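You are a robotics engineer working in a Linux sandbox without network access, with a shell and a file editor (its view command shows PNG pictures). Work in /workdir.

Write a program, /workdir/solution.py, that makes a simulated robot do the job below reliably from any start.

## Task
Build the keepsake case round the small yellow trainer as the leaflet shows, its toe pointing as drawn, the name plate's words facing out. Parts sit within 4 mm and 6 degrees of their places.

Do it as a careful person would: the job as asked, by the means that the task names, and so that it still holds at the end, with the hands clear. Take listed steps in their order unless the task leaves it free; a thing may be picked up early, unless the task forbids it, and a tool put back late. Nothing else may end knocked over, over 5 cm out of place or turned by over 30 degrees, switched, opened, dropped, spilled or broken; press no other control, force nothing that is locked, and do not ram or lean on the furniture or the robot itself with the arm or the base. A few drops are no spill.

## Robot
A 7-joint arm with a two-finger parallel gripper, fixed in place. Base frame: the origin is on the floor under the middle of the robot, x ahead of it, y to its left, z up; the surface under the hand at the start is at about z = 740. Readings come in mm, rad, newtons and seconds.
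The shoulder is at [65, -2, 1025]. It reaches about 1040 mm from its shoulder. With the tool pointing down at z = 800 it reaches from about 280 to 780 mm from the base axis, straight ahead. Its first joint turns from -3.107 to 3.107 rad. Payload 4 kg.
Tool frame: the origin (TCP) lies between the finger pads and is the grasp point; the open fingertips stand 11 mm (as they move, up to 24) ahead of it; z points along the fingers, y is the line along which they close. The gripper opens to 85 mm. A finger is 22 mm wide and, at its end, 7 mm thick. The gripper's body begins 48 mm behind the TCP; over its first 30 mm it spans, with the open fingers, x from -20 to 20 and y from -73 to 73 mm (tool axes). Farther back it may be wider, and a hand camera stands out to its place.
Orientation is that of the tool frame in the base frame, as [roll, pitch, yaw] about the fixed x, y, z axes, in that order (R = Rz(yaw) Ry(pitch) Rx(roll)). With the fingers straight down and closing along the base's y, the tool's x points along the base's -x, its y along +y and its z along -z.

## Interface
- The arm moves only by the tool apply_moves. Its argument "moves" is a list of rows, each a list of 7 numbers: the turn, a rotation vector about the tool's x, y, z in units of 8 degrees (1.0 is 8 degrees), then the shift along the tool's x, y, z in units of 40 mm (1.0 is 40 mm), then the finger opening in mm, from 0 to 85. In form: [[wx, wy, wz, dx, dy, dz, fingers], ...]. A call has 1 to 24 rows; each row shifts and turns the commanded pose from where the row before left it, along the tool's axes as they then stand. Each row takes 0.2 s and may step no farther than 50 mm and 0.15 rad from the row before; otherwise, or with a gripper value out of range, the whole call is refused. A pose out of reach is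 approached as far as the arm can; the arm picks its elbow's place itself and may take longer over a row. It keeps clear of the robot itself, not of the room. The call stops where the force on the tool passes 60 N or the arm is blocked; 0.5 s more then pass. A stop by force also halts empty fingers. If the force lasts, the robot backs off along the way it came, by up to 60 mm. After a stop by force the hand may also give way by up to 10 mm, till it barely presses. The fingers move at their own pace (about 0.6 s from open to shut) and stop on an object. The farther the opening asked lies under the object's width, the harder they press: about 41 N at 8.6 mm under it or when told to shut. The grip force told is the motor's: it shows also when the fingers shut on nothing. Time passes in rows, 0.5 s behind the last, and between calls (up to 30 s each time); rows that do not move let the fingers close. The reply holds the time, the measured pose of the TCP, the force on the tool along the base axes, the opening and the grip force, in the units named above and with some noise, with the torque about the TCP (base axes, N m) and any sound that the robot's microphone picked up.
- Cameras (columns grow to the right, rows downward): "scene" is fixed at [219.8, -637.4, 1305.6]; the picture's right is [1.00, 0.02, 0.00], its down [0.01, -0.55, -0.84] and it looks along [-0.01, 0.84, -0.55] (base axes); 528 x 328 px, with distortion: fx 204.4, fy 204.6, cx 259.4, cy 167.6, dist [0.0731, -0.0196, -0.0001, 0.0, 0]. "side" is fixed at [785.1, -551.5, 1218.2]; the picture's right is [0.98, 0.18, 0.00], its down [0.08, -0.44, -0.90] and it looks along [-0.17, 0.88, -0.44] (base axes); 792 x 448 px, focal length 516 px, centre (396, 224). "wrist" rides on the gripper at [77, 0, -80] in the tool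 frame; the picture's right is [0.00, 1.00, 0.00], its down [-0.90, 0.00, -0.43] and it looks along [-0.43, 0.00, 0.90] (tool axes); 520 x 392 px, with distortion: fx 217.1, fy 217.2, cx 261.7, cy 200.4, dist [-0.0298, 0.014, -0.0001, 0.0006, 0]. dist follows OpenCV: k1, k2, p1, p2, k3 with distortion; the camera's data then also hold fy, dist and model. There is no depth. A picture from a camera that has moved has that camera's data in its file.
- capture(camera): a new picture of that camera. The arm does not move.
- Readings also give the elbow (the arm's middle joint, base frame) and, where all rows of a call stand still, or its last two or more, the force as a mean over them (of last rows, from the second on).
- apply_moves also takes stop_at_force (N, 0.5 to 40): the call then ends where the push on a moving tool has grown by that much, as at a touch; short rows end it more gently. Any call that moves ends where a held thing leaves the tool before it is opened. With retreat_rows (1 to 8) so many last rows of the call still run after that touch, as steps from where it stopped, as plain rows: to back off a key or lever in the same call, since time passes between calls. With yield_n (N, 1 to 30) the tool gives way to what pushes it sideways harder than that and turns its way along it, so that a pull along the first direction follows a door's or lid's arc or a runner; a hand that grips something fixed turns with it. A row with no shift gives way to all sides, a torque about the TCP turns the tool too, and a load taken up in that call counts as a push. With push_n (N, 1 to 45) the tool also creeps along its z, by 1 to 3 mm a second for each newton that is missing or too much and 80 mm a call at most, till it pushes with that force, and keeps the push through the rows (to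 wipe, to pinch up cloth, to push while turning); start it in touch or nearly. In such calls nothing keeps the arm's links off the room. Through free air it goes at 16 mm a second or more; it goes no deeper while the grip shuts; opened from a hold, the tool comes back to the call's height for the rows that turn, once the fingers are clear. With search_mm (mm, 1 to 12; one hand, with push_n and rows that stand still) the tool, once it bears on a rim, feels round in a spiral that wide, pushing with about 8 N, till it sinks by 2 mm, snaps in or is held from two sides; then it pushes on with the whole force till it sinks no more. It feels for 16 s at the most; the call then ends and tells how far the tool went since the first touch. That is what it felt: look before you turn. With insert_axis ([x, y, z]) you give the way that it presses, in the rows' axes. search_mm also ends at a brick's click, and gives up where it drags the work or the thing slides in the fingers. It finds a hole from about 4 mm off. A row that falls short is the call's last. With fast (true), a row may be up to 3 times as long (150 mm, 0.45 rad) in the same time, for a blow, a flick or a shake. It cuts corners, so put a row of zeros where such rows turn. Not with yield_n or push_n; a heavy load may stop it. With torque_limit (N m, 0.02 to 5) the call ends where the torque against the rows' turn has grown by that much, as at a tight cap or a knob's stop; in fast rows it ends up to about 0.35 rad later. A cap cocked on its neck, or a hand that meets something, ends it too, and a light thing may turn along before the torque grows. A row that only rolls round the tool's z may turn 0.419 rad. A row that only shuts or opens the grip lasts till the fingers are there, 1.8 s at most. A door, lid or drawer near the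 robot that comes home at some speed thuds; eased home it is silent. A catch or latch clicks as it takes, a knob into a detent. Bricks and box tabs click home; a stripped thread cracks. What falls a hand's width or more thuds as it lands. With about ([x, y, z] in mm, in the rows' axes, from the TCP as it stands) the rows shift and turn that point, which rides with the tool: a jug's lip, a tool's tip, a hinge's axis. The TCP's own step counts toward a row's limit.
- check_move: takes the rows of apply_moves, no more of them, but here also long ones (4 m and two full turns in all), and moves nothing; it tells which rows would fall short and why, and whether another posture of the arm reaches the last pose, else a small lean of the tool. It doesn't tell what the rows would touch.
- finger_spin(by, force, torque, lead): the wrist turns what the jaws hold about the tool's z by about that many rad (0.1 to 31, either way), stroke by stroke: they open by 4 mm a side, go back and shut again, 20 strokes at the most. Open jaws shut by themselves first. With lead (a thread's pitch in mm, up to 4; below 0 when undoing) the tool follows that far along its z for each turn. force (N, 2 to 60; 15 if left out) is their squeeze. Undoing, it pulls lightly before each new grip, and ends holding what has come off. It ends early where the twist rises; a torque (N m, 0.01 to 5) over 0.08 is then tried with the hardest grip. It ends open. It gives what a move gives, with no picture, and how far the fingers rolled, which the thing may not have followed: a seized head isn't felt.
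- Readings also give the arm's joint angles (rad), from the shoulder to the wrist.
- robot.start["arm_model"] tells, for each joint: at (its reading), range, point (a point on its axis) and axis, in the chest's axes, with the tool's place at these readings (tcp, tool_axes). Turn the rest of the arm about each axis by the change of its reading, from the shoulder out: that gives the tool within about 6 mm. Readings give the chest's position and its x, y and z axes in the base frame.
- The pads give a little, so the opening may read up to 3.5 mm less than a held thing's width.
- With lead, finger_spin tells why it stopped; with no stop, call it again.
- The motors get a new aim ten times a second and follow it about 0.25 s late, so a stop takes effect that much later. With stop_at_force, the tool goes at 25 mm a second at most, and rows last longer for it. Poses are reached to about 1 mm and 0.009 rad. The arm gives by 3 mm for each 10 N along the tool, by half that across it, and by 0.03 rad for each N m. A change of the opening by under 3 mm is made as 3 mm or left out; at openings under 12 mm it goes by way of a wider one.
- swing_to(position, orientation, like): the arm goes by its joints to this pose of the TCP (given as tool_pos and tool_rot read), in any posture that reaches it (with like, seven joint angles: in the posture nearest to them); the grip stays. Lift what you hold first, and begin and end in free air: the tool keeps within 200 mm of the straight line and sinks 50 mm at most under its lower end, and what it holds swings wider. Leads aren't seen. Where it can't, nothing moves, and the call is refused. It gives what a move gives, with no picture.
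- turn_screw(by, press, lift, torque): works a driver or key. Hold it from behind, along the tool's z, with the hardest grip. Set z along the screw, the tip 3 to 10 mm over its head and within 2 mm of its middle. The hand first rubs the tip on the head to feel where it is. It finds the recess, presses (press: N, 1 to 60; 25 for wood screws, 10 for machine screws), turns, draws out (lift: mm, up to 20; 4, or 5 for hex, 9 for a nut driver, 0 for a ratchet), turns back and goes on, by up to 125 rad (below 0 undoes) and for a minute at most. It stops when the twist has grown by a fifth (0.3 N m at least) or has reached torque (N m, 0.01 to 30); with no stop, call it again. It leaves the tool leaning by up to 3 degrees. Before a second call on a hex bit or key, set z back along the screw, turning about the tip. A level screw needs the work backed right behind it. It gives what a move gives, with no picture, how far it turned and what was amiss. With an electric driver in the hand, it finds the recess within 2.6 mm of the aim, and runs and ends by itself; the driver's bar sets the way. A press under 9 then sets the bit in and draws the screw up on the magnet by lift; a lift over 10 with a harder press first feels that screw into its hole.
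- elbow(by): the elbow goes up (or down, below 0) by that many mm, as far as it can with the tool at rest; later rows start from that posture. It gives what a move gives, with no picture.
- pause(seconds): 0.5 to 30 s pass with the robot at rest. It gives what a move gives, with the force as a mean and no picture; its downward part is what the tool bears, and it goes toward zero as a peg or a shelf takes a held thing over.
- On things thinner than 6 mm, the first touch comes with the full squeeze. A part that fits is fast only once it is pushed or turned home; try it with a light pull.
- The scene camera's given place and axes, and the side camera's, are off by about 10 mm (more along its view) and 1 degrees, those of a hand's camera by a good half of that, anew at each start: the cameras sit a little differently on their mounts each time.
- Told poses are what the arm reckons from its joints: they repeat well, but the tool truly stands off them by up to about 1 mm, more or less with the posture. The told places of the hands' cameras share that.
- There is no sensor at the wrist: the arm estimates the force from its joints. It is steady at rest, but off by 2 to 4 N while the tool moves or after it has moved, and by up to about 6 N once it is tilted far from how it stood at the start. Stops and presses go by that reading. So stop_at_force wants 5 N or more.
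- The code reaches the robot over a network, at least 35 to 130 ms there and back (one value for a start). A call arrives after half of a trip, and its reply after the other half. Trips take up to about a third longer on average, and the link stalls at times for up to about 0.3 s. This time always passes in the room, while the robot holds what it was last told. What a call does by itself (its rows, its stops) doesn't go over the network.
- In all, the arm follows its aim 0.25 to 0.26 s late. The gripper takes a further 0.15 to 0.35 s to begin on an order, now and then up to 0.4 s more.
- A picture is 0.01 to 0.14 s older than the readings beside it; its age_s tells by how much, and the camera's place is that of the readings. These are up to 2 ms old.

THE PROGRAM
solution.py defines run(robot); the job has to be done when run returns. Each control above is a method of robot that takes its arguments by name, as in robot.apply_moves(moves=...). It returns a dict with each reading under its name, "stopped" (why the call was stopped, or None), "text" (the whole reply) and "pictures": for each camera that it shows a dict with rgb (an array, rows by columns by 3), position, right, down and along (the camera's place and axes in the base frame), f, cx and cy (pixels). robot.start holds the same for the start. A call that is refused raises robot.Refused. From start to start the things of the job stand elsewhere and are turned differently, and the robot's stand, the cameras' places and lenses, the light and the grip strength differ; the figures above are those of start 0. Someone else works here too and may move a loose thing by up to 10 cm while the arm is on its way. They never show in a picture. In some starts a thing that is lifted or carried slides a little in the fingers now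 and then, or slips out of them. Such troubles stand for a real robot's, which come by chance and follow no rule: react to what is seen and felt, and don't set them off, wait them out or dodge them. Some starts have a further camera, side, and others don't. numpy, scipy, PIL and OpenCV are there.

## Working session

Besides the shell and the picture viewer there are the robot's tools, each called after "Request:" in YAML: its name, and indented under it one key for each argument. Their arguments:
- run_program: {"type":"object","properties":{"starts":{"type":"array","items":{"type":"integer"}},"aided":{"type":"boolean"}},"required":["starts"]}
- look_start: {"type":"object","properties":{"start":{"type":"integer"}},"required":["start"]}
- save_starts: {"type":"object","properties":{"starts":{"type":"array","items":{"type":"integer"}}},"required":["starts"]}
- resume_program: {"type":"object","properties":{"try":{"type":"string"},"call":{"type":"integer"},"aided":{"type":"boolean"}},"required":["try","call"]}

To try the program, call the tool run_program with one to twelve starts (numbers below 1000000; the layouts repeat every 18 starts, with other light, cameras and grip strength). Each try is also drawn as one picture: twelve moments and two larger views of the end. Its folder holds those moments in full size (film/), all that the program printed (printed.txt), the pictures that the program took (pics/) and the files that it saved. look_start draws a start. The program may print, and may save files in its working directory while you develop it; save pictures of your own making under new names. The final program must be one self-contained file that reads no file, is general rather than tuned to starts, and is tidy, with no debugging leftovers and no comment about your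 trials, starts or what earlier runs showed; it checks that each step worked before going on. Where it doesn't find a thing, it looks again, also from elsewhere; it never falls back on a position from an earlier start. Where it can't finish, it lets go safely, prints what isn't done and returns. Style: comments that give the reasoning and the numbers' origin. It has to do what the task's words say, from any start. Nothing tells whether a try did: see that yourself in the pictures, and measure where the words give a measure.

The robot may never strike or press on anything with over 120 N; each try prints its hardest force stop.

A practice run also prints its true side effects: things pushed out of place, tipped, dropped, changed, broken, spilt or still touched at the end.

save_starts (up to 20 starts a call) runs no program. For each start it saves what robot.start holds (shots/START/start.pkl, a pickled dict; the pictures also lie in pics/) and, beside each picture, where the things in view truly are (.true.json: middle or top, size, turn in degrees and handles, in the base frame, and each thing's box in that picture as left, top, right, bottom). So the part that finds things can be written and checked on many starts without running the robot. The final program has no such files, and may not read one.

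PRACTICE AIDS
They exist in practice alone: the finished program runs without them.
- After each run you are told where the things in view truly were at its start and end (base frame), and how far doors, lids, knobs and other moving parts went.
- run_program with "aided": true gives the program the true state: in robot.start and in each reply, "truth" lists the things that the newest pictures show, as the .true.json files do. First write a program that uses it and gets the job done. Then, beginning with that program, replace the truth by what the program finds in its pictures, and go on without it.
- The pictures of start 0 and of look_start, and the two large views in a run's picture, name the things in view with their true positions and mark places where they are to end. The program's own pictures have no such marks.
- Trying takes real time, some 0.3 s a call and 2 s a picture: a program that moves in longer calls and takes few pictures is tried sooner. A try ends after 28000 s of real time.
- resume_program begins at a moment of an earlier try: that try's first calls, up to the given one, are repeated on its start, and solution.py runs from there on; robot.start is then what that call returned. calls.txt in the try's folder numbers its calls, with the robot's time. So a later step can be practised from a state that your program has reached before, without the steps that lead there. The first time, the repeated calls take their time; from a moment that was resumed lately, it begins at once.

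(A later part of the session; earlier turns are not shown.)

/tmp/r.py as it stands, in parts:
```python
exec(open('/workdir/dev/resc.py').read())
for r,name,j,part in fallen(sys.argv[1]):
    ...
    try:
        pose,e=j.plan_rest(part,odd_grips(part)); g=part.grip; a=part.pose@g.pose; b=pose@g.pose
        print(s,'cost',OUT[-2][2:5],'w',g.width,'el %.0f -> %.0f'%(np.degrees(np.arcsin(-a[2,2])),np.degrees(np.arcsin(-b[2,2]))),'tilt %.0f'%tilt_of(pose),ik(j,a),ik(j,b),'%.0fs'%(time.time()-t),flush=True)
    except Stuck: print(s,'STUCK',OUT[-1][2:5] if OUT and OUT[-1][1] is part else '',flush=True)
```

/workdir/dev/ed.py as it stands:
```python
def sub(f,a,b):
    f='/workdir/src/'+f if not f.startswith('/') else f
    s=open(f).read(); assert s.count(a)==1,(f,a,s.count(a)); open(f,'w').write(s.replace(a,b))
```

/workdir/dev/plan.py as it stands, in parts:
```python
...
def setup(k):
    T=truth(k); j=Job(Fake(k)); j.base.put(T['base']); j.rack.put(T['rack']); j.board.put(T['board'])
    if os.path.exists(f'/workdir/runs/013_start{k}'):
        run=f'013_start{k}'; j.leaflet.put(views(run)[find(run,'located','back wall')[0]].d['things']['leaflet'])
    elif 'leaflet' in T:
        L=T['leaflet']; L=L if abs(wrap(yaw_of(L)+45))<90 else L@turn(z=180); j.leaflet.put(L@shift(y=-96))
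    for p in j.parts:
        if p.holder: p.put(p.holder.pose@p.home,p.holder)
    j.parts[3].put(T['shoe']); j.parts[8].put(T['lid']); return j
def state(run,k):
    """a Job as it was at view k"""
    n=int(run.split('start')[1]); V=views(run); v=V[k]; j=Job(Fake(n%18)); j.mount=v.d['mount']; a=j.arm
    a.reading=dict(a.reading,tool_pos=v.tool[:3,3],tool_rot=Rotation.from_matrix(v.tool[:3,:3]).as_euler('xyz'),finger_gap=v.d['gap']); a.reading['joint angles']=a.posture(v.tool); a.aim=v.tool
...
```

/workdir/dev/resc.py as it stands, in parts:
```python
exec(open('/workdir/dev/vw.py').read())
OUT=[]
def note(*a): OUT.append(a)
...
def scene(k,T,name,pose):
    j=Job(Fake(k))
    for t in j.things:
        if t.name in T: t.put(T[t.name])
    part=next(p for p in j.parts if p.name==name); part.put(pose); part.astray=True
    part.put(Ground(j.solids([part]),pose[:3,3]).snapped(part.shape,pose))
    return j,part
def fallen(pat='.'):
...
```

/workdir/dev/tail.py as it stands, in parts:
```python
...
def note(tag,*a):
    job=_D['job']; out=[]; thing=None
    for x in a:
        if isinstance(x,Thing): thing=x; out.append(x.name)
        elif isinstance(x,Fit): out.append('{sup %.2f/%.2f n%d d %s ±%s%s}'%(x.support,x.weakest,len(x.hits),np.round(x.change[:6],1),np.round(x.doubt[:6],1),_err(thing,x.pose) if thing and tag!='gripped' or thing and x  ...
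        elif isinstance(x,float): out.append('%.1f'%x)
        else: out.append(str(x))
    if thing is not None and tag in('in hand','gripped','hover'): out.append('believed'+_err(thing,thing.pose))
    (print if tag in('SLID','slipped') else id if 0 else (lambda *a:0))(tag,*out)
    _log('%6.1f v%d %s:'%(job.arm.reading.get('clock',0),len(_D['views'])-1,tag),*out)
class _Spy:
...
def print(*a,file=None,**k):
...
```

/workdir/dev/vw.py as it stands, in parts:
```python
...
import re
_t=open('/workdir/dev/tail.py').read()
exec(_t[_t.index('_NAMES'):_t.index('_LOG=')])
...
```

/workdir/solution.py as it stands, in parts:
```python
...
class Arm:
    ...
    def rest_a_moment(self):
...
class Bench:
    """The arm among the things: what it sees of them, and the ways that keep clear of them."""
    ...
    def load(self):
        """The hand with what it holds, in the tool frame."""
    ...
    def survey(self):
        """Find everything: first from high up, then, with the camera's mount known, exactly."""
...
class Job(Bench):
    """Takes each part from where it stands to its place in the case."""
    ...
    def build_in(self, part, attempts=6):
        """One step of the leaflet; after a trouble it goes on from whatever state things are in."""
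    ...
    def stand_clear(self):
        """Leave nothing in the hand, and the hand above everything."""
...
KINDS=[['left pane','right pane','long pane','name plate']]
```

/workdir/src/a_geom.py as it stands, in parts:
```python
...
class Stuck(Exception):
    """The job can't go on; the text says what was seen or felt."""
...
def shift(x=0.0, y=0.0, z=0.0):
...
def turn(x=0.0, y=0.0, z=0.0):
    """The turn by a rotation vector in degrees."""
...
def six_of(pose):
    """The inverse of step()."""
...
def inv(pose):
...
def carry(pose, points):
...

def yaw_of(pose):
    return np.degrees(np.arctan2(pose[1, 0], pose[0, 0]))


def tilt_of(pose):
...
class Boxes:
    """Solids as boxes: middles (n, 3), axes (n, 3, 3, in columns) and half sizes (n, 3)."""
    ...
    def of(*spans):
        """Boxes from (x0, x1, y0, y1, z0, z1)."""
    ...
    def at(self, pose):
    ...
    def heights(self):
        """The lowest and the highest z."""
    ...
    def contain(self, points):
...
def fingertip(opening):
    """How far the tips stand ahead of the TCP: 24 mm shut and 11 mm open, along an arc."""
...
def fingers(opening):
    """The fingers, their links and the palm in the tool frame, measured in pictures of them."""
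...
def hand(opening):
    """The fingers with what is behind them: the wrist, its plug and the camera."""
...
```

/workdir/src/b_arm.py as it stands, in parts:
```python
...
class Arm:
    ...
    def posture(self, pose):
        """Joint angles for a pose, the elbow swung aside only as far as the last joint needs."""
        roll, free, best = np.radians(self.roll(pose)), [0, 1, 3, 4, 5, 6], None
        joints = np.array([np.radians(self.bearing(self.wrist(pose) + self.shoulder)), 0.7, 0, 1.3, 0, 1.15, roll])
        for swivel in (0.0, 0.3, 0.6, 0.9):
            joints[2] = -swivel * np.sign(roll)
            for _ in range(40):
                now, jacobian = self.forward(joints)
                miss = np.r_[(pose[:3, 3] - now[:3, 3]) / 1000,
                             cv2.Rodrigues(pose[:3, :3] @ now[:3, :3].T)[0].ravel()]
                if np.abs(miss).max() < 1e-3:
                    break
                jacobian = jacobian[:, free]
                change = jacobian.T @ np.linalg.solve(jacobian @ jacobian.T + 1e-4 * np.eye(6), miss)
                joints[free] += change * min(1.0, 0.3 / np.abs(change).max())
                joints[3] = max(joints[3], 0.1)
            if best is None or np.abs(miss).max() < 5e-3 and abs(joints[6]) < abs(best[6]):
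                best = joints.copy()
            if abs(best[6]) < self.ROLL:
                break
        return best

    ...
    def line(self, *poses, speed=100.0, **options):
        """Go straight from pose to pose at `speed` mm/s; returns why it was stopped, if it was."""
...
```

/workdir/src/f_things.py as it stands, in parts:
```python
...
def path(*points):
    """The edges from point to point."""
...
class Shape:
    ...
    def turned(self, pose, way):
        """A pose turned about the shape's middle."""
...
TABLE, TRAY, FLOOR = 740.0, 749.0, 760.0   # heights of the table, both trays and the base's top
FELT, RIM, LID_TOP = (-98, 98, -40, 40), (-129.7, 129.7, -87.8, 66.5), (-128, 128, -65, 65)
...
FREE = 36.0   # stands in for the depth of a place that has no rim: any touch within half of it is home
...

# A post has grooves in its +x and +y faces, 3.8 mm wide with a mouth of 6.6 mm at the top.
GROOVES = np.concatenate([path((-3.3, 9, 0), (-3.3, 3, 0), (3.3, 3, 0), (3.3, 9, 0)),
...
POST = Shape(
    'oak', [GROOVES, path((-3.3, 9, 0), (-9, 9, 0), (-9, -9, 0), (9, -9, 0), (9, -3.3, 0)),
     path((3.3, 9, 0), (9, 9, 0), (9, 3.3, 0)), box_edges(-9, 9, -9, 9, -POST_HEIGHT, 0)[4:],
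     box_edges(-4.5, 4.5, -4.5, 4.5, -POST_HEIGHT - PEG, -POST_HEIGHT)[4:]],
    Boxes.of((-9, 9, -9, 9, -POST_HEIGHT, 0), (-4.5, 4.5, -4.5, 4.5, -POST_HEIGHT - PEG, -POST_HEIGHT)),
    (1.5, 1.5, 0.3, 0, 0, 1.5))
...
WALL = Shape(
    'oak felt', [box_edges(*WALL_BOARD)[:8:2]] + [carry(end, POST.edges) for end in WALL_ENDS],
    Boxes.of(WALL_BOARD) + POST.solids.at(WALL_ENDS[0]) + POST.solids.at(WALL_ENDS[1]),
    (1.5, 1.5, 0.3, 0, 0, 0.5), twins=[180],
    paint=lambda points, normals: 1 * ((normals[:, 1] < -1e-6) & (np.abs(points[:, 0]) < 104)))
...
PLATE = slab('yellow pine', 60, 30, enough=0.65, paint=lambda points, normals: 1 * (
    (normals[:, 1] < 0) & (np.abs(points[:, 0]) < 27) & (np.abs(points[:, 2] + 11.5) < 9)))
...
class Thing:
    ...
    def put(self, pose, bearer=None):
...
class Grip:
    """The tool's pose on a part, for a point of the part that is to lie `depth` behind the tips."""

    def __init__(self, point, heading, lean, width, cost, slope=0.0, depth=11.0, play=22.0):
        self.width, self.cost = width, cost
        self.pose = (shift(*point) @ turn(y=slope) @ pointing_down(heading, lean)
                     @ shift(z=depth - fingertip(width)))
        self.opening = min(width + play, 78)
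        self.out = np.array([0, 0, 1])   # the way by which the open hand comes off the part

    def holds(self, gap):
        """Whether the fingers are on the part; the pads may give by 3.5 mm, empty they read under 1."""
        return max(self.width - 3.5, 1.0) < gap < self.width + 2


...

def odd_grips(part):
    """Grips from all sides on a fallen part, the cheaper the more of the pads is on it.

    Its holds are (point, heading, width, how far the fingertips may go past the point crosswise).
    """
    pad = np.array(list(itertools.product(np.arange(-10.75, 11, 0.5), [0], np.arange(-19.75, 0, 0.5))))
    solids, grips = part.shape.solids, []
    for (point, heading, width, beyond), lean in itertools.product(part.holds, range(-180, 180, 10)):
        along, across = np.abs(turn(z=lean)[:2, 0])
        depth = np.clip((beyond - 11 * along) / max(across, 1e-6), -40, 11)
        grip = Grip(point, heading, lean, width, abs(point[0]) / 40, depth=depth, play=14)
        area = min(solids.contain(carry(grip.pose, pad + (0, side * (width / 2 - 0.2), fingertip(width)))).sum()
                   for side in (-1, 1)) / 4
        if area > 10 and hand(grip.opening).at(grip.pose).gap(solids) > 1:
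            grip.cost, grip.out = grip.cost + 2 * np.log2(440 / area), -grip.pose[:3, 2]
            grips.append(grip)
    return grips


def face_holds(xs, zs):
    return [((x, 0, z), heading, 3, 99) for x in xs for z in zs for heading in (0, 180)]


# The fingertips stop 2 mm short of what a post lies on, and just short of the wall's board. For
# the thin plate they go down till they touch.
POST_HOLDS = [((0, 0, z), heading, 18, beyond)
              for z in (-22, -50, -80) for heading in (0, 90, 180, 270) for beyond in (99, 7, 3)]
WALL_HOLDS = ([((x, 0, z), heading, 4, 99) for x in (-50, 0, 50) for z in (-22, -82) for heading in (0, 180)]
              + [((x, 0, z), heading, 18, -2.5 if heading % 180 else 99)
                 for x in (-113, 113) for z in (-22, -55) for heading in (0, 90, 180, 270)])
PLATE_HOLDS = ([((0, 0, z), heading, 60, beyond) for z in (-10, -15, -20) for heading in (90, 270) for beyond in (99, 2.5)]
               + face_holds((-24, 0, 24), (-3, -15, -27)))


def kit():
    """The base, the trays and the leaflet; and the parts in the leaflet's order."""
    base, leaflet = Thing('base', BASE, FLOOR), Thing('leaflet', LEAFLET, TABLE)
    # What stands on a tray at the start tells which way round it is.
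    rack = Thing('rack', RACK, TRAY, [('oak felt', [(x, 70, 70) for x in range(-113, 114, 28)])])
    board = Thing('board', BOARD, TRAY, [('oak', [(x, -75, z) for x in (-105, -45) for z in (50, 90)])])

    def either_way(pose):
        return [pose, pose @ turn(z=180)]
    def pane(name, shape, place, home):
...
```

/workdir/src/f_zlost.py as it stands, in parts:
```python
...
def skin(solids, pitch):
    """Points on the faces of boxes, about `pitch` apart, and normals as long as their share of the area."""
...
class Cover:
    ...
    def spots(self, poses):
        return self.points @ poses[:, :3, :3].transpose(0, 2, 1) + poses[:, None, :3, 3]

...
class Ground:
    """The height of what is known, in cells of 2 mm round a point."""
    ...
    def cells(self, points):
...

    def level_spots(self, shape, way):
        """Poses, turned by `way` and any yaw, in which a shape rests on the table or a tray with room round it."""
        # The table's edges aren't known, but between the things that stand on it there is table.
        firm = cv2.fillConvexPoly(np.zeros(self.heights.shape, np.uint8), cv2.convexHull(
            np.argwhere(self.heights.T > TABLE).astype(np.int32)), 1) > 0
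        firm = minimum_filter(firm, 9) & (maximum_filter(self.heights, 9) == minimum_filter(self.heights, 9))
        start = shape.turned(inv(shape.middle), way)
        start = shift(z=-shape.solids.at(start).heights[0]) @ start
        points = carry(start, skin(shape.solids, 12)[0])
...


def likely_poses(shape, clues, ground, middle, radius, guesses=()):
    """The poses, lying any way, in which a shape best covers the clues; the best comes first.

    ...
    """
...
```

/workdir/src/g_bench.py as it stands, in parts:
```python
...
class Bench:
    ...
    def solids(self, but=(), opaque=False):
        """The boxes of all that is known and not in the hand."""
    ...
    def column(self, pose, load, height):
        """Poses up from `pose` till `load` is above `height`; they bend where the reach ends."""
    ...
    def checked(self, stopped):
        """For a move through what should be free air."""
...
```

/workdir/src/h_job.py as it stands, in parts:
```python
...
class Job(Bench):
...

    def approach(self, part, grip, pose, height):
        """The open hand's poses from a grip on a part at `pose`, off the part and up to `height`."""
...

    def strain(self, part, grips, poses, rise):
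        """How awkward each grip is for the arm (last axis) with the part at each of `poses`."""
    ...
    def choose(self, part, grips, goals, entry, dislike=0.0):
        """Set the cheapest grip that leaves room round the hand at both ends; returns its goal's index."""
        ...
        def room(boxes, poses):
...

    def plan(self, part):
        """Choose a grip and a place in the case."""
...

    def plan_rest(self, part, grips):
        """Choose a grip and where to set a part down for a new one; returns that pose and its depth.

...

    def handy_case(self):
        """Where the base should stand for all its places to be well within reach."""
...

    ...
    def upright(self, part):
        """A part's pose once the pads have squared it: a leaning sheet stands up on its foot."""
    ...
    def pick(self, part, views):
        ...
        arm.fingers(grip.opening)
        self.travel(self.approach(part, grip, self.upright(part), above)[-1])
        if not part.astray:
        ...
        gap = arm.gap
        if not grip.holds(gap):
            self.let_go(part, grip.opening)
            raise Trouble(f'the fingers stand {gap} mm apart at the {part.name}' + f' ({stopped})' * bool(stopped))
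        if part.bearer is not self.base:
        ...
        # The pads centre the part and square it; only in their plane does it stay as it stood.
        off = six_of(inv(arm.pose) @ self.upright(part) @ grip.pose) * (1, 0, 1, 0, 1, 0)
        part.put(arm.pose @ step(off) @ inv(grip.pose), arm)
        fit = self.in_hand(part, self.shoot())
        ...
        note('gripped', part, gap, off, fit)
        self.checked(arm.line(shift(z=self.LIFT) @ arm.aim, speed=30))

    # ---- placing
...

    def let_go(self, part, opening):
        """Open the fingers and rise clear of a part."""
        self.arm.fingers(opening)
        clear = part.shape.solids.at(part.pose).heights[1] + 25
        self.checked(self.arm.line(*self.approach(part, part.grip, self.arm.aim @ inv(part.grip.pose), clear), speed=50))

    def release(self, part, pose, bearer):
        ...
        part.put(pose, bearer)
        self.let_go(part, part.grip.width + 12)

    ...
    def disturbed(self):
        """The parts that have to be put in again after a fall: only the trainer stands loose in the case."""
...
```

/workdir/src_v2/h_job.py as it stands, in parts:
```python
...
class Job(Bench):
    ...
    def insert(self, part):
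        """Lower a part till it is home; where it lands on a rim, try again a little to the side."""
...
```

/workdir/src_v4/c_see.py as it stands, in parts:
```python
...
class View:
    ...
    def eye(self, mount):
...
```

```bash
cd /workdir && cat > /tmp/e3.py <<'E'
import sys; sys.path.insert(0,'/workdir/dev')
from ed import sub
sub('b_arm.py','''                joints[3] = max(joints[3], 0.1)
''','''                joints[3] = max(joints[3], 0.1)
                # A wrist that is twisted far round does better bent the other way.
                if abs(joints[4]) > 1.2 and abs(joints[4]) + abs(joints[6]) > 3.6:
                    joints[4:] = joints[4:] * (1, -1, 1) - np.pi * np.sign(joints[4:]) * (1, 0, 1)
''')
s=open('/workdir/src/f_zlost.py').read()
a=s.index('    def level_spots'); b=s.index('def likely_poses')
s=s[:a]+'''    def level_spots(self, shape, way, frames):
        """Poses, turned by `way` and any yaw, in which a shape rests on level ground with room round it."""
        # The table's edges aren't known, but between the things that stand on it there is table.
        firm = cv2.fillConvexPoly(np.zeros(self.heights.shape, np.uint8), cv2.convexHull(
            np.argwhere(self.heights.T > TABLE).astype(np.int32)), 1) > 0
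        firm = minimum_filter(firm, 9) & (maximum_filter(self.heights, 9) == minimum_filter(self.heights, 9))
        start = way @ inv(shape.middle)
        start = shift(z=-shape.solids.at(start).heights[0]) @ start
        points = carry(start, skin(shape.solids, 12)[0])
        grid = [shift(x, y) for x in range(-180, 181, 36) for y in range(-180, 181, 18)]
        poses = (np.array(frames)[:, None, None] @ np.array(grid)[:, None]
                 @ [turn(z=yaw) for yaw in range(0, 360, 20)]).reshape(-1, 4, 4)
        feet = self.cells(spread_over(poses, points[points[:, 2] < 0.3]))
        poses[:, 2, 3] = self.heights[feet].min(1)
        poses = poses[firm[feet].all(1) & (np.ptp(self.heights[feet], axis=1) < 0.5) & (poses[:, 2, 3] < FLOOR + 2)]
        spots = spread_over(poses, points)
        beside = maximum_filter(self.heights, 21)[self.cells(spots)].max(1)
        return poses[(self.room(spots).min(1) > -0.5) & (beside < poses[:, 2, 3] + 25)] @ start


'''+s[b:]
s=s.replace("        return self.points @ poses[:, :3, :3].transpose(0, 2, 1) + poses[:, None, :3, 3]","        return spread_over(poses, self.points)")
open('/workdir/src/f_zlost.py','w').write(s)
sub('a_geom.py','''def yaw_of(pose):''','''def spread_over(poses, points):
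    """The points carried by each of many poses."""
    return points @ poses[:, :3, :3].transpose(0, 2, 1) + poses[:, None, :3, 3]


def yaw_of(pose):''')
s=open('/workdir/src/h_job.py').read()
a=s.index('    def plan_rest'); b=s.index('    def handy_case')
s=s[:a]+'''    def rests(self, part):
        """Where a part can be set down for a new grip: (pose, how deep it goes in, a cost).

        One that has fallen is best stood upright. Where the arm can't turn it so far at once, a
        sheet is stood on its end, or what can be picked up lying is laid down another way.
        """
        shape, rests = part.shape, []
        if not (part.astray and part.holder):
            return [(part.taken_from[0], part.sunk, 0)]
        if shape not in (POST, WALL):
            for angle, yaw in itertools.product((0, 90, 180, 270), (0, 180)):
                pose = shape.turned(part.holder.pose @ part.home, turn(y=angle) @ turn(z=yaw))
                low, high = shape.solids.at(pose).heights
                if high - low < 110 and (shape.glass or angle != 180):
                    rests.append((shift(z=TRAY - low) @ pose, part.sunk, 12 * (angle % 180 > 0)))
            rests += [(self.base.pose @ place, part.entry, 5) for place in part.places]
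        ground = Ground(self.solids([part]) + BASE_MARKS.at(self.base.pose), self.base.pose[:3, 3])
        for angle in (0, 90, -90) if shape in (POST, WALL) else (-90,) if shape is PLATE else ():
            rests += [(pose, FREE, abs(angle) / 4 + abs(np.linalg.norm(pose[:2, 3]) - 570) / 80)
                      for pose in ground.level_spots(shape, turn(x=angle), [thing.pose for thing in self.things[:3]])]
        return rests

    def plan_rest(self, part, grips):
        """Choose a grip and where to set a part down; returns that pose and how deep it goes in."""
        poses, entries, costs = map(np.array, zip(*self.rests(part)))
        choice = self.choose(part, grips, poses, min(entries), costs)
        if choice is None:
            raise Stuck(f'no grip on the {part.name} is both within reach and clear')
        note('rest', part, six_of(poses[choice]), poses[choice][2, :3])
        return poses[choice], entries[choice]

'''+s[b:]
open('/workdir/src/h_job.py','w').write(s)
sub('f_things.py','''# A post has grooves''','''# The felt, and as slight bumps the sockets and the slot: nothing should be stood on their edges.
BASE_MARKS = Boxes.of((*FELT, 0, 1.3), (-31, 31, -79, -74, 0, 0.3),
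                      *[(x - 5, x + 5, y - 5, y + 5, 0, 0.3) for x in (-113, 113) for y in (-50, 50)])

# A post has grooves''')
sub('/workdir/dev/resc.py',"    part=next(p for p in j.parts if p.name==name);","""    for p in j.parts:
        if p.name==name: break
        p.put(j.base.pose@p.places[0],j.base)
    for p in j.parts[j.parts.index(p)+1:]:
        if p.holder: p.put(p.holder.pose@p.home,p.holder)
    part=next(p for p in j.parts if p.name==name);""")
E
python3 /tmp/e3.py && sed -i 's/np.arcsin(-a\[2,2\])/np.arcsin(-.9999*a[2,2])/' /tmp/r.py && python3 /tmp/r.py 'wall|post|plate' 2>&1 | tail -50
```

```text
8 1 right post up [0. 0. 1.]  normal 0.9
8 10 back wall  up [-0.  -1.  -0.2]  cost (8.1, 73, 98) w 18 el 79 -> 0 tilt 0 [ 0.9 -0.2  1.2 -1.1] [ 1.7 -0.4  1.   2.4] 2s
8 10 name plate up [ 0.   1.  -0.1]  STUCK (inf, 19, 789)
8 11 back wall  up [0. 0. 1.]  normal 0.9
8 11 right post up [ 0. -0.  1.]  normal 1.1
8 11 name plate up [-0. -1.  0.]  STUCK 
8 13 back wall  up [-0.  -1.  -0.1]  cost (35.0, 14, 212) w 18 el 78 -> 70 tilt 90 [ 0.8 -0.   1.   0.2] [ 1.1 -0.   0.7  0. ] 1s
8 13 left post  up [ 1.   0.  -0.1]  cost (3.3, 99, 4016) w 18 el 83 -> 0 tilt 0 [1.4 0.1 0.9 0.9] [ 2.1 -1.2 -1.7 -0.3] 3s
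8 20 back wall  up [0.  0.4 0.9]  cost (8.9, 23, 62) w 18 el 61 -> 70 tilt 0 [ 2.1 -1.2  0.3  0.9] [ 1.7  0.5  0.9 -2. ] 1s
8 20 right post up [1. 0. 0.]  STUCK (inf, 38, 2592)
8 20 name plate up [-0.  -0.5  0.8]  cost (12.6, 6, 515) w 60 el 87 -> 60 tilt 0 [1.1 0.  1.1 0.8] [ 1.8 -1.1  0.4  1.9] 1s
8 22 back wall  up [ 0.  -1.   0.1]  cost (12.1, 29, 104) w 18 el 86 -> 0 tilt 0 [ 1.6 -0.1  0.8  1.5] [ 1.7  0.4 -1.4 -0.1] 2s
8 22 left post  up [-0.  0.  1.]  normal 1.0
8 5 back wall  up [ 0.4  0.9 -0. ]  cost (8.2, 37, 220) w 18 el 66 -> 0 tilt 0 [ 1.2 -0.5  1.1  0.4] [ 2.1  1.  -1.7  0.2] 2s
8 5 left post  up [ 1.  -0.2  0.1]  cost (3.9, 11, 3840) w 18 el 71 -> 20 tilt 0 [ 1.9 -0.4  0.2 -1.7] [ 2.1  1.5 -1.2 -0.1] 1s
8 6 back wall  up [ 0.4  0.6 -0.7]  cost (9.8, 48, 130) w 18 el 30 -> 10 tilt 0 [1.5 0.8 1.5 1.2] [ 1.6 -0.2  1.1  2.2] 1s
8 6 right post up [-1.  0.  0.]  STUCK 
8 6 name plate up [0.2 1.  0.2]  cost (11.4, 20, 633) w 60 el 77 -> 20 tilt 0 [ 1.8 -0.3  0.5 -1.3] [ 2.   1.3 -1.2 -0. ] 1s
0 1 name plate up [-0.  -1.  -0.1]  STUCK (inf, 9, 677)
0 11 name plate up [ 0.  1. -0.]  cost (14.5, 14, 1253) w 60 el 70 -> 20 tilt 0 [ 2.  -0.6  0.6 -0.7] [ 2.2  1.5 -1.2  0.3] 1s
0 13 name plate up [-0.  1. -0.]  STUCK 
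0 20 name plate up [-1.  0.  0.]  cost (14.2, 59, 643) w 3 el 89 -> 90 tilt 90 [ 1.1 -0.   1.1 -0.6] [ 1.2 -0.   1.  -0.9] 1s
```

```bash
cd /workdir && cat > /tmp/e4.py <<'E'
import sys; sys.path.insert(0,'/workdir/dev')
from ed import sub
F='/workdir/src/f_things.py'; H='/workdir/src/h_job.py'
sub(F,'''    """The tool's pose on a part, for a point of the part that is to lie `depth` behind the tips."""
''','''    """The tool's pose on a part, for a point of the part that is to lie `depth` behind the tips.

    `taking` and `leaving` are the open hand's poses from the grip outwards, for a part that has fallen.
    """
''')
sub(F,'''        self.out = np.array([0, 0, 1])   # the way by which the open hand comes off the part
''','''        self.taking = self.leaving = np.array([shift(z=back) @ self.pose for back in (0, 15, 30, 45)])
        self.wedged = 0.0   # how much wider the fingers stand until the part is lifted
''')
s=open(F).read()
a=s.index('def odd_grips'); b=s.index('def kit()')
s=s[:a]+'''def odd_grips(part):
    """Grips from all sides on a fallen part, the cheaper the more of the pads is on it.

    Its holds are (point, heading, width, slope, how far the fingertips may go past the point crosswise).
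    """
    pad = np.array(list(itertools.product(np.arange(-10.75, 11, 0.5), [0], np.arange(-19.75, 0, 0.5))))
    solids, grips = part.shape.solids, []
    for (point, heading, width, slope, beyond), lean in itertools.product(part.holds, range(-180, 180, 10)):
        along, across = np.abs(turn(z=lean)[:2, 0])
        depth = np.clip((beyond - 11 * along) / max(across, 1e-6), -40, 11)
        grip = Grip(point, heading, lean, width, abs(point[0]) / 40, slope, depth, play=12)
        area = min(solids.contain(carry(grip.pose, pad + (0, side * (width / 2 - 0.2), fingertip(width)))).sum()
                   for side in (-1, 1)) / 4
        if area > (10 if part.shape is PLATE else 80) and hand(grip.opening).at(grip.pose).gap(solids) > 1:
            grip.cost += 2 * np.log2(440 / area)
            grip.taking = grip.leaving = np.array([grip.pose @ shift(z=-back) for back in (0, 15, 30, 45)])
            grips.append(grip)
    return grips + (scoops(part.shape) if part.shape.glass else [])


def scoops(pane):
    """Grips on a pane that lies too flat for the hand to line up with it.

    One fingertip is slid under an edge with the hand at a slant. The fingers then wedge the edge
    between them, and as it is lifted the pane swings into line.
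    """
    grips, half = [], pane.solids.half[0]
    for edge, heading, under, slant, overlap in itertools.product(
            (0, 90, 180, 270), (0, 180), (-1, 1), (20, 35, 50), (12, 8, 5)):
        frame = pane.middle @ turn(y=edge)
        length, _, depth = np.abs(frame[:3, :3]).T @ half
        for along in np.linspace(11 - length, length - 11, 2 * int(length / 20) + 1):
            cost = 2 * np.log2(20 / overlap) + slant / 12 + (abs(along) + depth) / 30
            grip = Grip(carry(frame, (along, 0, depth)), heading, 0, 3, cost, edge, overlap, play=12)
            corner = grip.pose @ shift(0, 1.5 * under, fingertip(3) - overlap) @ turn(x=-slant * under)
            tool = corner @ shift(0, -under * grip.opening / 2, overlap - fingertip(grip.opening))
            grip.taking = np.array([shift(*frame[:3, 2] * back) @ tool for back in (0, 8, 16)])
            grip.wedged = 9.0
            grips.append(grip)
    return grips


def face_holds(xs, zs):
    return [((x, 0, z), heading, 3, 0, 99) for x in xs for z in zs for heading in (0, 180)]


# The fingertips stop 2 mm short of what a post lies on, and just short of the wall's board. For
# the thin plate they go down till they touch.
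POST_HOLDS = [((0, 0, z), heading, 18, 0, beyond)
              for z in (-22, -50, -80) for heading in (0, 90, 180, 270) for beyond in (99, 7, 3)]
WALL_HOLDS = ([((x, 0, z), heading, 4, 0, 99) for x in (-50, 0, 50) for z in (-22, -82) for heading in (0, 180)]
              + [((x, 0, z), heading, 18, 0, -2.5 if heading % 180 else 99)
                 for x in (-113, 113) for z in (-22, -55) for heading in (0, 90, 180, 270)])
PLATE_HOLDS = (face_holds((-24, 0, 24), (-3, -15, -27))
               + [((0, 0, z), heading, 60, 0, beyond) for z in (-10, -15, -20) for heading in (90, 270) for beyond in (99, 2.3)]
               + [((x, 0, -15), heading, 30, 90, 1.8) for x in (-15, 0, 15) for heading in (90, 270)])


'''+s[b:]
open(F,'w').write(s)
s=open(H).read()
a=s.index('    def approach(self'); b=s.index('    def plan(self')
s=s[:a]+'''    def off_and_up(self, part, grip, way, height):
        """The open hand's poses from a grip up to `height`: straight up, or by `way` if the part has fallen."""
        *way, last = way if part.astray else way[:1]
        return way + self.column(last, hand(grip.opening), height)

    def costs(self, part, grips, goals, entry):
        """What it costs to take a part by each grip (last axis) to each goal."""
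        ends = (0, -1) if part.astray else (0,)
        taking = [self.arm.strain(part.pose @ [grip.taking[end] for grip in grips], self.LIFT) for end in ends]
        leaving = [self.arm.strain(goals[..., None, :, :] @ [grip.leaving[end] for grip in grips], entry + self.HOVER)
                   for end in ends]
        return [grip.cost for grip in grips] + np.max(leaving, 0) + (0 if part is self.held else np.max(taking, 0))

    def choose(self, part, grips, goals, entry, dislike=0.0):
        """Set the cheapest grip that leaves room round the hand at both ends; returns its goal's index."""
        solids, safe = self.solids([part]) + self.TOP, self.safe
        # Round a fallen part, the fingertips have to come close to what it lies on.
        tight, tips = (0.5, shift(z=-3)) if part.astray else (1.5, np.eye(4))

        def room(boxes, poses, least=15.0):
            for pose in poses:
                least = least and min(least, boxes.at(pose).gap(solids, 15))
                least *= least > tight
            return least

        rooms = {part.grip: 15.0} if part is self.held else {
            grip: room(hand(grip.opening), self.off_and_up(part, grip, self.upright(part) @ grip.taking, safe))
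            for grip in grips if self.arm.strain(part.pose @ grip.taking[0], self.LIFT) < np.inf}
        grips, best, choice = [grip for grip in rooms if rooms[grip]], np.inf, None
        if not grips:
            return None
        costs = (self.costs(part, grips, goals, entry).T + dislike).T
        least = costs + [12 / max(rooms[grip], 2) for grip in grips]
        for goal, k in zip(*np.unravel_index(np.argsort(least, axis=None), least.shape)):
            if least[goal, k] >= best:
                break
            grip = grips[k]
            boxes = hand(grip.opening) + fingers(grip.width).at(tips)
            gap = room(boxes, self.column(goals[goal] @ grip.pose, boxes, safe), rooms[grip])
            gap = gap and room(hand(grip.opening), self.off_and_up(part, grip, goals[goal] @ grip.leaving, safe), gap)
            if gap and costs[goal, k] + 12 / max(gap, 2) < best:
                best, choice, part.grip = costs[goal, k] + 12 / max(gap, 2), goal, grip
        note('plan', part, round(float(best), 1), len(grips), len(goals), part.grip and six_of(part.grip.pose))
        return choice

'''+s[b:]
s=s.replace("self.approach(part, grip, self.upright(part), above)","self.off_and_up(part, grip, self.upright(part) @ grip.taking, above)")
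open(H,'w').write(s)
sub(H,'''        if not grip.holds(gap):
            self.let_go(part, grip.opening)
''','''        if not grip.holds(gap - np.clip(gap - grip.width, 0, grip.wedged)):
            self.let_go(part, grip.opening, grip.taking)
''')
sub(H,'''        off = six_of(inv(arm.pose) @ self.upright(part) @ grip.pose) * (1, 0, 1, 0, 1, 0)
''','''        off = six_of(inv(arm.pose) @ way[0]) * (1, 0, 1, 0, 1, 0)
        low = part.shape.solids.at(part.pose).heights[0]
''')
sub(H,'''        self.checked(arm.line(shift(z=self.LIFT) @ arm.aim, speed=30))
''','''        self.checked(arm.line(*self.column(arm.aim, part.shape.solids.at(part.local), low + self.LIFT), speed=30))
''')
sub(H,'''    def let_go(self, part, opening):
        """Open the fingers and rise clear of a part."""
        self.arm.fingers(opening)
        clear = part.shape.solids.at(part.pose).heights[1] + 25
        self.checked(self.arm.line(*self.approach(part, part.grip, self.arm.aim @ inv(part.grip.pose), clear), speed=50))
''','''    def let_go(self, part, opening, way):
        """Open the fingers and rise clear of a part."""
        self.arm.fingers(opening)
        clear = part.shape.solids.at(part.pose).heights[1] + 25
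        self.checked(self.arm.line(*self.off_and_up(part, part.grip, self.arm.aim @ inv(way[0]) @ way, clear), speed=50))
''')
sub(H,"self.let_go(part, part.grip.width + 12)","self.let_go(part, part.grip.width + 12, part.grip.leaving)")
sub(H,'''        for angle in (0, 90, -90) if shape in (POST, WALL) else (-90,) if shape is PLATE else ():
            rests += [(pose, FREE, abs(angle) / 4 + abs(np.linalg.norm(pose[:2, 3]) - 570) / 80)
                      for pose in ground.level_spots(shape, turn(x=angle), [thing.pose for thing in self.things[:3]])]
''','''        ways = [np.eye(4), turn(x=90), turn(x=-90), turn(y=90), turn(y=-90)]
        for way in {POST: ways, WALL: ways[:3], PLATE: ways[1:3]}.get(shape, ()):
            rests += [(pose, FREE, tilt_of(way) / 4 + abs(np.linalg.norm(pose[:2, 3]) - 570) / 80)
                      for pose in ground.level_spots(shape, way, [thing.pose for thing in self.things[:3]])]
''')
E
python3 /tmp/e4.py && sed -i "s/a=part.pose@g.pose/a=part.pose@g.taking[0]/; s/'w',g.width,/'w',g.width,'c %.1f'%g.cost,'scoop'*(g.wedged>0),/" /tmp/r.py && python3 /tmp/r.py 'pane|plate|20 right post' 2>&1 | tail -50
```

```text
8 10 name plate up [ 0.   1.  -0.1]  cost (35.9, 18, 1571) w 60 c 7.1  el 84 -> 80 tilt 90 [1.4 0.1 0.9 1.3] [ 1.2 -0.   1.1 -0.1] 4s
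8 11 name plate up [-0. -1.  0.]  STUCK 
8 20 right post up [1. 0. 0.]  cost (27.6, 38, 3042) w 18 c 1.9  el 80 -> 80 tilt 90 [ 0.7  0.1  1.1 -0.4] [ 1.6 -0.2  0.6  0.9] 7s
8 20 name plate up [-0.  -0.5  0.8]  cost (15.3, 4, 1023) w 60 c 9.9  el 82 -> 50 tilt 0 [ 1.3 -0.2  0.9  1. ] [ 1.9  1.5 -0.6 -0.7] 1s
8 6 name plate up [0.2 1.  0.2]  cost (11.4, 35, 1259) w 60 c 8.7  el 77 -> 20 tilt 0 [ 1.8 -0.3  0.5 -1.3] [ 2.   1.3 -1.2 -0. ] 1s
0 1 right pane up [ 0.1 -1.   0.1]  STUCK 
0 1 name plate up [-0.  -1.  -0.1]  cost (35.6, 16, 1347) w 60 c 6.9  el 87 -> 80 tilt 90 [ 1.9  0.1  0.5 -0.8] [ 1.9  0.   0.3 -0. ] 1s
0 10 left pane  up [-0.   0.9 -0.5]  STUCK (inf, 3, 10)
0 10 right pane up [-0. -1.  0.]  STUCK 
0 10 long pane  up [0.  1.  0.3]  STUCK (inf, 18, 6)
0 11 right pane up [0.2 1.  0.1]  cost (17.1, 1, 10) w 3 c 11.0 scoop el 53 -> 90 tilt 0 [ 1.4  0.8  1.  -0.4] [ 1.3  0.   1.1 -0.3] 1s
0 11 long pane  up [ 0.  -0.2 -1. ]  STUCK 
0 11 name plate up [ 0.  1. -0.]  cost (15.3, 15, 2499) w 60 c 8.7  el 70 -> 20 tilt 0 [ 2.  -0.6  0.6 -0.7] [ 2.2  1.5 -1.2  0.3] 1s
0 13 left pane  up [ 0.   0.9 -0.3]  cost (7.0, 74, 10) w 3 c 0.8  el 20 -> 80 tilt 0 [ 1.8 -1.4  1.3  1.4] [ 1.6  0.2  0.7 -0.8] 1s
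0 13 right pane up [-0.   0.9 -0.5]  cost (23.1, 17, 10) w 3 c 5.9 scoop el 29 -> 90 tilt 90 [ 1.8 -1.4 -1.  -0.6] [0.6 0.8 1.5 2.4] 1s
0 13 long pane  up [ 0.2  0.4 -0.9]  normal 1.5
0 13 name plate up [-0.  1. -0.]  cost (28.2, 8, 2055) w 30 c 8.0  el 80 -> 10 tilt 90 [ 1.6 -0.2  0.8 -0.9] [ 2.3  1.1 -1.6  0.4] 1s
0 20 left pane  up [-1. -0. -0.]  cost (11.0, 98, 10) w 3 c 0.9  el 40 -> 50 tilt 180 [2.1 1.5 0.8 0.5] [ 2.4 -0.3 -0.6  0.1] 1s
0 20 right pane up [0.7 0.7 0. ]  STUCK 
0 20 long pane  up [0. 1. 0.]  STUCK 
0 20 name plate up [-1.  0.  0.]  cost (14.2, 94, 1279) w 3 c 1.1  el 89 -> 90 tilt 90 [ 1.1 -0.   1.1 -0.6] [ 1.2 -0.   1.  -0.9] 2s
0 6 left pane  up [ 0.1 -1.  -0.2]  cost (28.5, 1, 10) w 3 c 10.3 scoop el 52 -> 90 tilt 90 [ 1.9 -1.5  0.6  0.5] [ 1.6 -0.   0.9 -0.1] 2s
0 6 right pane up [-0.  1.  0.]  STUCK 
0 6 long pane  up [-0.   1.  -0.2]  STUCK 
```

```bash
cd /workdir && cat >> dev/drop.py <<'E'
_travel=Bench.travel
def _travel2(self,goal):
    held=self.held
    if held and _armed.get(held.name) and _armed[held.name][0]<0:
        f=-_armed[held.name].pop(0); arm=self.arm; P=self.column(arm.aim,self.load(),self.safe+10); k=max(1,int(f*(len(P)-1)))
        arm.line(*P[1:k+1]); arm.opening=held.grip.width+14; arm.line(shift(z=20)@arm.aim); arm.rest_a_moment()
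        print('DROP',held.name,-round(f,2)); self.checked('the held thing left the tool')
    return _travel(self,goal)
Bench.travel=_travel2
E
cat > dev/exp_rec.py <<'E'

def _run(robot):
    job=Job(robot); job.survey()
    rng=np.random.default_rng(int(abs(robot.start['tool_pos'][0]*1000)))
    names=KINDS[rng.integers(len(KINDS))]
    for name in names: _armed[name]=[min(1,rng.uniform(.1,1.2)) if rng.random()>UP else -rng.uniform(.2,1)]
    last=max(k for k,p in enumerate(job.parts) if p.name in names)
    to_do=list(job.parts[:last+1])
    while to_do:
        part=to_do[0]
        try:
            job.build_in(part)
            if part.name in names: print('IN',part.name)
            to_do[:1]=job.disturbed()
        except Stuck as t:
            print('STUCK',part.name,t); job.stand_clear(); to_do.pop(0); part.lost_at=None
            if job.held or part.shape is WALL: return
    job.stand_clear()
E
cat > dev/mkx.sh <<'E'
#!/bin/bash
cd /workdir; (cat src/[a-z]_*.py dev/tail.py dev/drop.py dev/exp_rec.py; echo "KINDS=$1"; echo "UP=${2:-0.2}") > solution.py; python3 -m py_compile solution.py && wc -l solution.py
E
python3 - <<'E'
import sys; sys.path.insert(0,'/workdir/dev')
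from ed import sub
sub('/workdir/dev/tail.py',"    (print if tag in('SLID','slipped') else id if 0 else (lambda *a:0))(tag,*out)\n","    if tag in('SLID','slipped'): _print(tag,out[0])\n")
E
bash dev/mkx.sh "[['back wall','left post','right post']]" 0.25
```

```text
1973 solution.py
```

Request:
run_program:
  starts: [1,5,10,13]
  aided: true

```text
start 1: the program ran to its end; ended at 845 s after 334 calls; force stops 0; side effects: none; picture: runs/021_start1/film.png
truly, at the start (base frame, mm): oak case base middle [448.0, 219.0, 750.0], turned 22.0 degrees; case back wall middle [228.0, 447.0, 809.0], turned 49.0 degrees; grooved post middle [543.0, -5.0, 809.0], turned -37.0 degrees; grooved post middle [591.0, -41.0, 809.0], turned -37.0 degrees; small yellow trainer middle [646.0, 81.0, 785.0], turned 53.0 degrees; short pane middle [286.0, 303.0, 799.0], turned 49.0 degrees; short pane middle [378.0, 408.0, 799.0], turned 49.0 degrees; long pane middle [279.0, 402.0, 799.0], turned 49.0 degrees; name plate middle [535.0, -65.0, 764.0], turned -37.0 degrees; oak case lid middle [805.0, -52.0, 767.0], turned 11.0 degrees; pane rack middle [281.0, 400.0, 753.0], turned -41.0 degrees; leaflet middle [665.0, 410.0, 873.0], turned -47.0 degrees; case lid board middle [672.0, -8.0, 752.0], turned -37.0 degrees
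truly, at the end (base frame, mm): oak case base middle [448.0, 219.0, 750.0], turned 22.0 degrees; case back wall middle [425.0, 275.0, 804.0], turned 22.0 degrees; grooved post middle [358.0, 140.0, 804.0], turned 22.0 degrees; grooved post middle [568.0, 225.0, 804.0], turned 112.0 degrees; small yellow trainer middle [646.0, 81.0, 785.0], turned 53.0 degrees; short pane middle [286.0, 303.0, 799.0], turned 49.0 degrees; short pane middle [378.0, 408.0, 799.0], turned 49.0 degrees; long pane middle [279.0, 402.0, 799.0], turned 49.0 degrees; name plate middle [535.0, -65.0, 764.0], turned -37.0 degrees; oak case lid middle [805.0, -52.0, 767.0], turned 11.0 degrees; leaflet middle [665.0, 410.0, 873.0], turned -47.0 degrees; pane rack middle [281.0, 400.0, 753.0], turned -41.0 degrees; case lid board middle [672.0, -8.0, 752.0], turned -37.0 degrees
DROP back wall 0.92
slipped back wall
Trouble with the back wall: the back wall slipped out of the fingers.
IN back wall
DROP left post 0.22
slipped left post
Trouble with the left post: the left post slipped out of the fingers.
Trouble with the left post: the left post is no longer where it was seen.
IN left post
DROP right post 0.75
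slipped right post
Trouble with the right post: the right post slipped out of the fingers.
IN right post
cpu 140

start 5: the program ran to its end; ended at 705 s after 321 calls; force stops 0; side effects: none; picture: runs/021_start5/film.png
truly, at the start (base frame, mm): oak case base middle [474.0, 343.0, 750.0], turned 147.0 degrees; case back wall middle [258.0, 625.0, 809.0], turned 50.0 degrees; grooved post middle [608.0, 188.0, 809.0], turned -42.0 degrees; grooved post middle [652.0, 148.0, 809.0], turned -42.0 degrees; small yellow trainer middle [718.0, 263.0, 785.0], turned 48.0 degrees; short pane middle [318.0, 482.0, 799.0], turned 50.0 degrees; short pane middle [408.0, 589.0, 799.0], turned 50.0 degrees; long pane middle [310.0, 581.0, 799.0], turned 50.0 degrees; name plate middle [594.0, 129.0, 764.0], turned -42.0 degrees; oak case lid middle [806.0, 49.0, 767.0], turned -100.0 degrees; case lid board middle [736.0, 173.0, 752.0], turned -42.0 degrees
truly, at the end (base frame, mm): oak case base middle [474.0, 343.0, 750.0], turned 147.0 degrees; case back wall middle [442.0, 293.0, 804.0], turned 147.0 degrees; grooved post middle [591.0, 316.0, 804.0], turned 147.0 degrees; grooved post middle [401.0, 438.0, 804.0], turned -123.0 degrees; small yellow trainer middle [718.0, 263.0, 785.0], turned 48.0 degrees; short pane middle [318.0, 482.0, 799.0], turned 50.0 degrees; short pane middle [408.0, 589.0, 799.0], turned 50.0 degrees; long pane middle [310.0, 581.0, 799.0], turned 50.0 degrees; name plate middle [594.0, 129.0, 764.0], turned -42.0 degrees; oak case lid middle [806.0, 49.0, 767.0], turned -100.0 degrees; pane rack middle [311.0, 580.0, 753.0], turned -40.0 degrees; case lid board middle [736.0, 173.0, 752.0], turned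 -42.0 degrees; leaflet middle [707.0, 617.0, 873.0], turned -41.0 degrees
DROP back wall -0.61
slipped back wall
Trouble with the back wall: the back wall slipped out of the fingers.
IN back wall
DROP left post 0.04
slipped left post
Trouble with the left post: the left post slipped out of the fingers.
Trouble with the left post: the left post is no longer where it was seen.
Trouble with the left post: the left post is no longer where it was seen.
Trouble with the left post: the left post is no longer where it was seen.
Trouble with the left post: the left post is no longer where it was seen.
Trouble with the left post: the left post is no longer where it was seen.
IN left post
DROP right post 0.45
slipped right post
Trouble with the right post: the right post slipped out of the fingers.
IN right post
cpu 84

start 10: the program ran to its end; ended at 1263 s after 561 calls; force stops 0; side effects: none; picture: runs/021_start10/film.png
truly, at the start (base frame, mm): oak case base middle [515.0, 301.0, 750.0], turned -152.0 degrees; case back wall middle [267.0, 556.0, 809.0], turned 46.0 degrees; grooved post middle [592.0, 132.0, 809.0], turned -42.0 degrees; grooved post middle [636.0, 92.0, 809.0], turned -42.0 degrees; small yellow trainer middle [702.0, 208.0, 785.0], turned 48.0 degrees; short pane middle [319.0, 410.0, 799.0], turned 46.0 degrees; short pane middle [416.0, 511.0, 799.0], turned 46.0 degrees; long pane middle [317.0, 509.0, 799.0], turned 46.0 degrees; name plate middle [578.0, 73.0, 764.0], turned -42.0 degrees; oak case lid middle [865.0, 72.0, 767.0], turned -14.0 degrees; pane rack middle [318.0, 508.0, 753.0], turned -44.0 degrees
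truly, at the end (base frame, mm): oak case base middle [514.0, 301.0, 750.0], turned -159.0 degrees; case back wall middle [536.0, 245.0, 804.0], turned -159.0 degrees; grooved post middle [605.0, 379.0, 804.0], turned -158.0 degrees; grooved post middle [395.0, 297.0, 804.0], turned -69.0 degrees; small yellow trainer middle [702.0, 208.0, 785.0], turned 48.0 degrees; short pane middle [319.0, 410.0, 799.0], turned 46.0 degrees; short pane middle [416.0, 511.0, 799.0], turned 46.0 degrees; long pane middle [317.0, 509.0, 799.0], turned 46.0 degrees; name plate middle [579.0, 72.0, 764.0], turned -42.0 degrees; oak case lid middle [865.0, 72.0, 767.0], turned -14.0 degrees; case lid board middle [720.0, 117.0, 752.0], turned -42.0 degrees; leaflet middle [742.0, 497.0, 873.0], turned -48.0 degrees; pane rack middle [318.0, 508.0, 753.0], turned -44.0 degrees
DROP back wall -0.99
slipped back wall
Trouble with the back wall: the back wall slipped out of the fingers.
IN back wall
DROP left post -0.96
slipped left post
Trouble with the left post: the left post slipped out of the fingers.
Trouble with the left post: the left post is no longer where it was seen.
Trouble with the left post: the left post is no longer where it was seen.
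Trouble with the left post: the left post is no longer where it was seen.
slipped left post
Trouble with the left post: the left post slipped out of the fingers.
IN left post
DROP right post 0.97
slipped right post
Trouble with the right post: the right post slipped out of the fingers.
Trouble with the right post: the right post is no longer where it was seen.
IN right post
cpu 204

start 13: the program ran to its end; ended at 2816 s after 1019 calls; force stops 0; side effects: none; picture: runs/021_start13/film.png
truly, at the start (base frame, mm): oak case base middle [461.0, 404.0, 750.0], turned -51.0 degrees; case back wall middle [231.0, 684.0, 809.0], turned 36.0 degrees; grooved post middle [548.0, 217.0, 809.0], turned -43.0 degrees; grooved post middle [592.0, 176.0, 809.0], turned -43.0 degrees; small yellow trainer middle [659.0, 291.0, 785.0], turned 47.0 degrees; short pane middle [255.0, 531.0, 799.0], turned 36.0 degrees; short pane middle [368.0, 613.0, 799.0], turned 36.0 degrees; long pane middle [271.0, 629.0, 799.0], turned 36.0 degrees; name plate middle [534.0, 158.0, 764.0], turned -43.0 degrees; oak case lid middle [819.0, 144.0, 764.0], turned -94.0 degrees; case lid board middle [676.0, 201.0, 752.0], turned -43.0 degrees; pane rack middle [272.0, 627.0, 753.0], turned -54.0 degrees
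truly, at the end (base frame, mm): oak case base middle [461.0, 404.0, 750.0], turned -51.0 degrees; case back wall middle [555.0, 525.0, 749.0], turned -52.0 degrees; grooved post middle [548.0, 217.0, 809.0], turned -43.0 degrees; grooved post middle [592.0, 176.0, 809.0], turned -43.0 degrees; small yellow trainer middle [659.0, 291.0, 785.0], turned 47.0 degrees; short pane middle [255.0, 531.0, 799.0], turned 36.0 degrees; short pane middle [368.0, 613.0, 799.0], turned 36.0 degrees; long pane middle [271.0, 629.0, 799.0], turned 36.0 degrees; name plate middle [534.0, 158.0, 764.0], turned -43.0 degrees; oak case lid middle [819.0, 144.0, 764.0], turned -94.0 degrees; leaflet middle [706.0, 627.0, 873.0], turned -54.0 degrees; case lid board middle [676.0, 201.0, 752.0], turned -43.0 degrees
DROP back wall 1.0
slipped back wall
Trouble with the back wall: the back wall slipped out of the fingers.
Trouble with the back wall: no grip on the back wall will do for its place.
Trouble with the back wall: no grip on the back wall will do for its place.
Trouble with the back wall: no grip on the back wall will do for its place.
Trouble with the back wall: no grip on the back wall will do for its place.
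Trouble with the back wall: no grip on the back wall will do for its place.
slipped back wall
Trouble with the back wall: the back wall slipped out of the fingers.
STUCK back wall the back wall could not be put in
cpu 671
```

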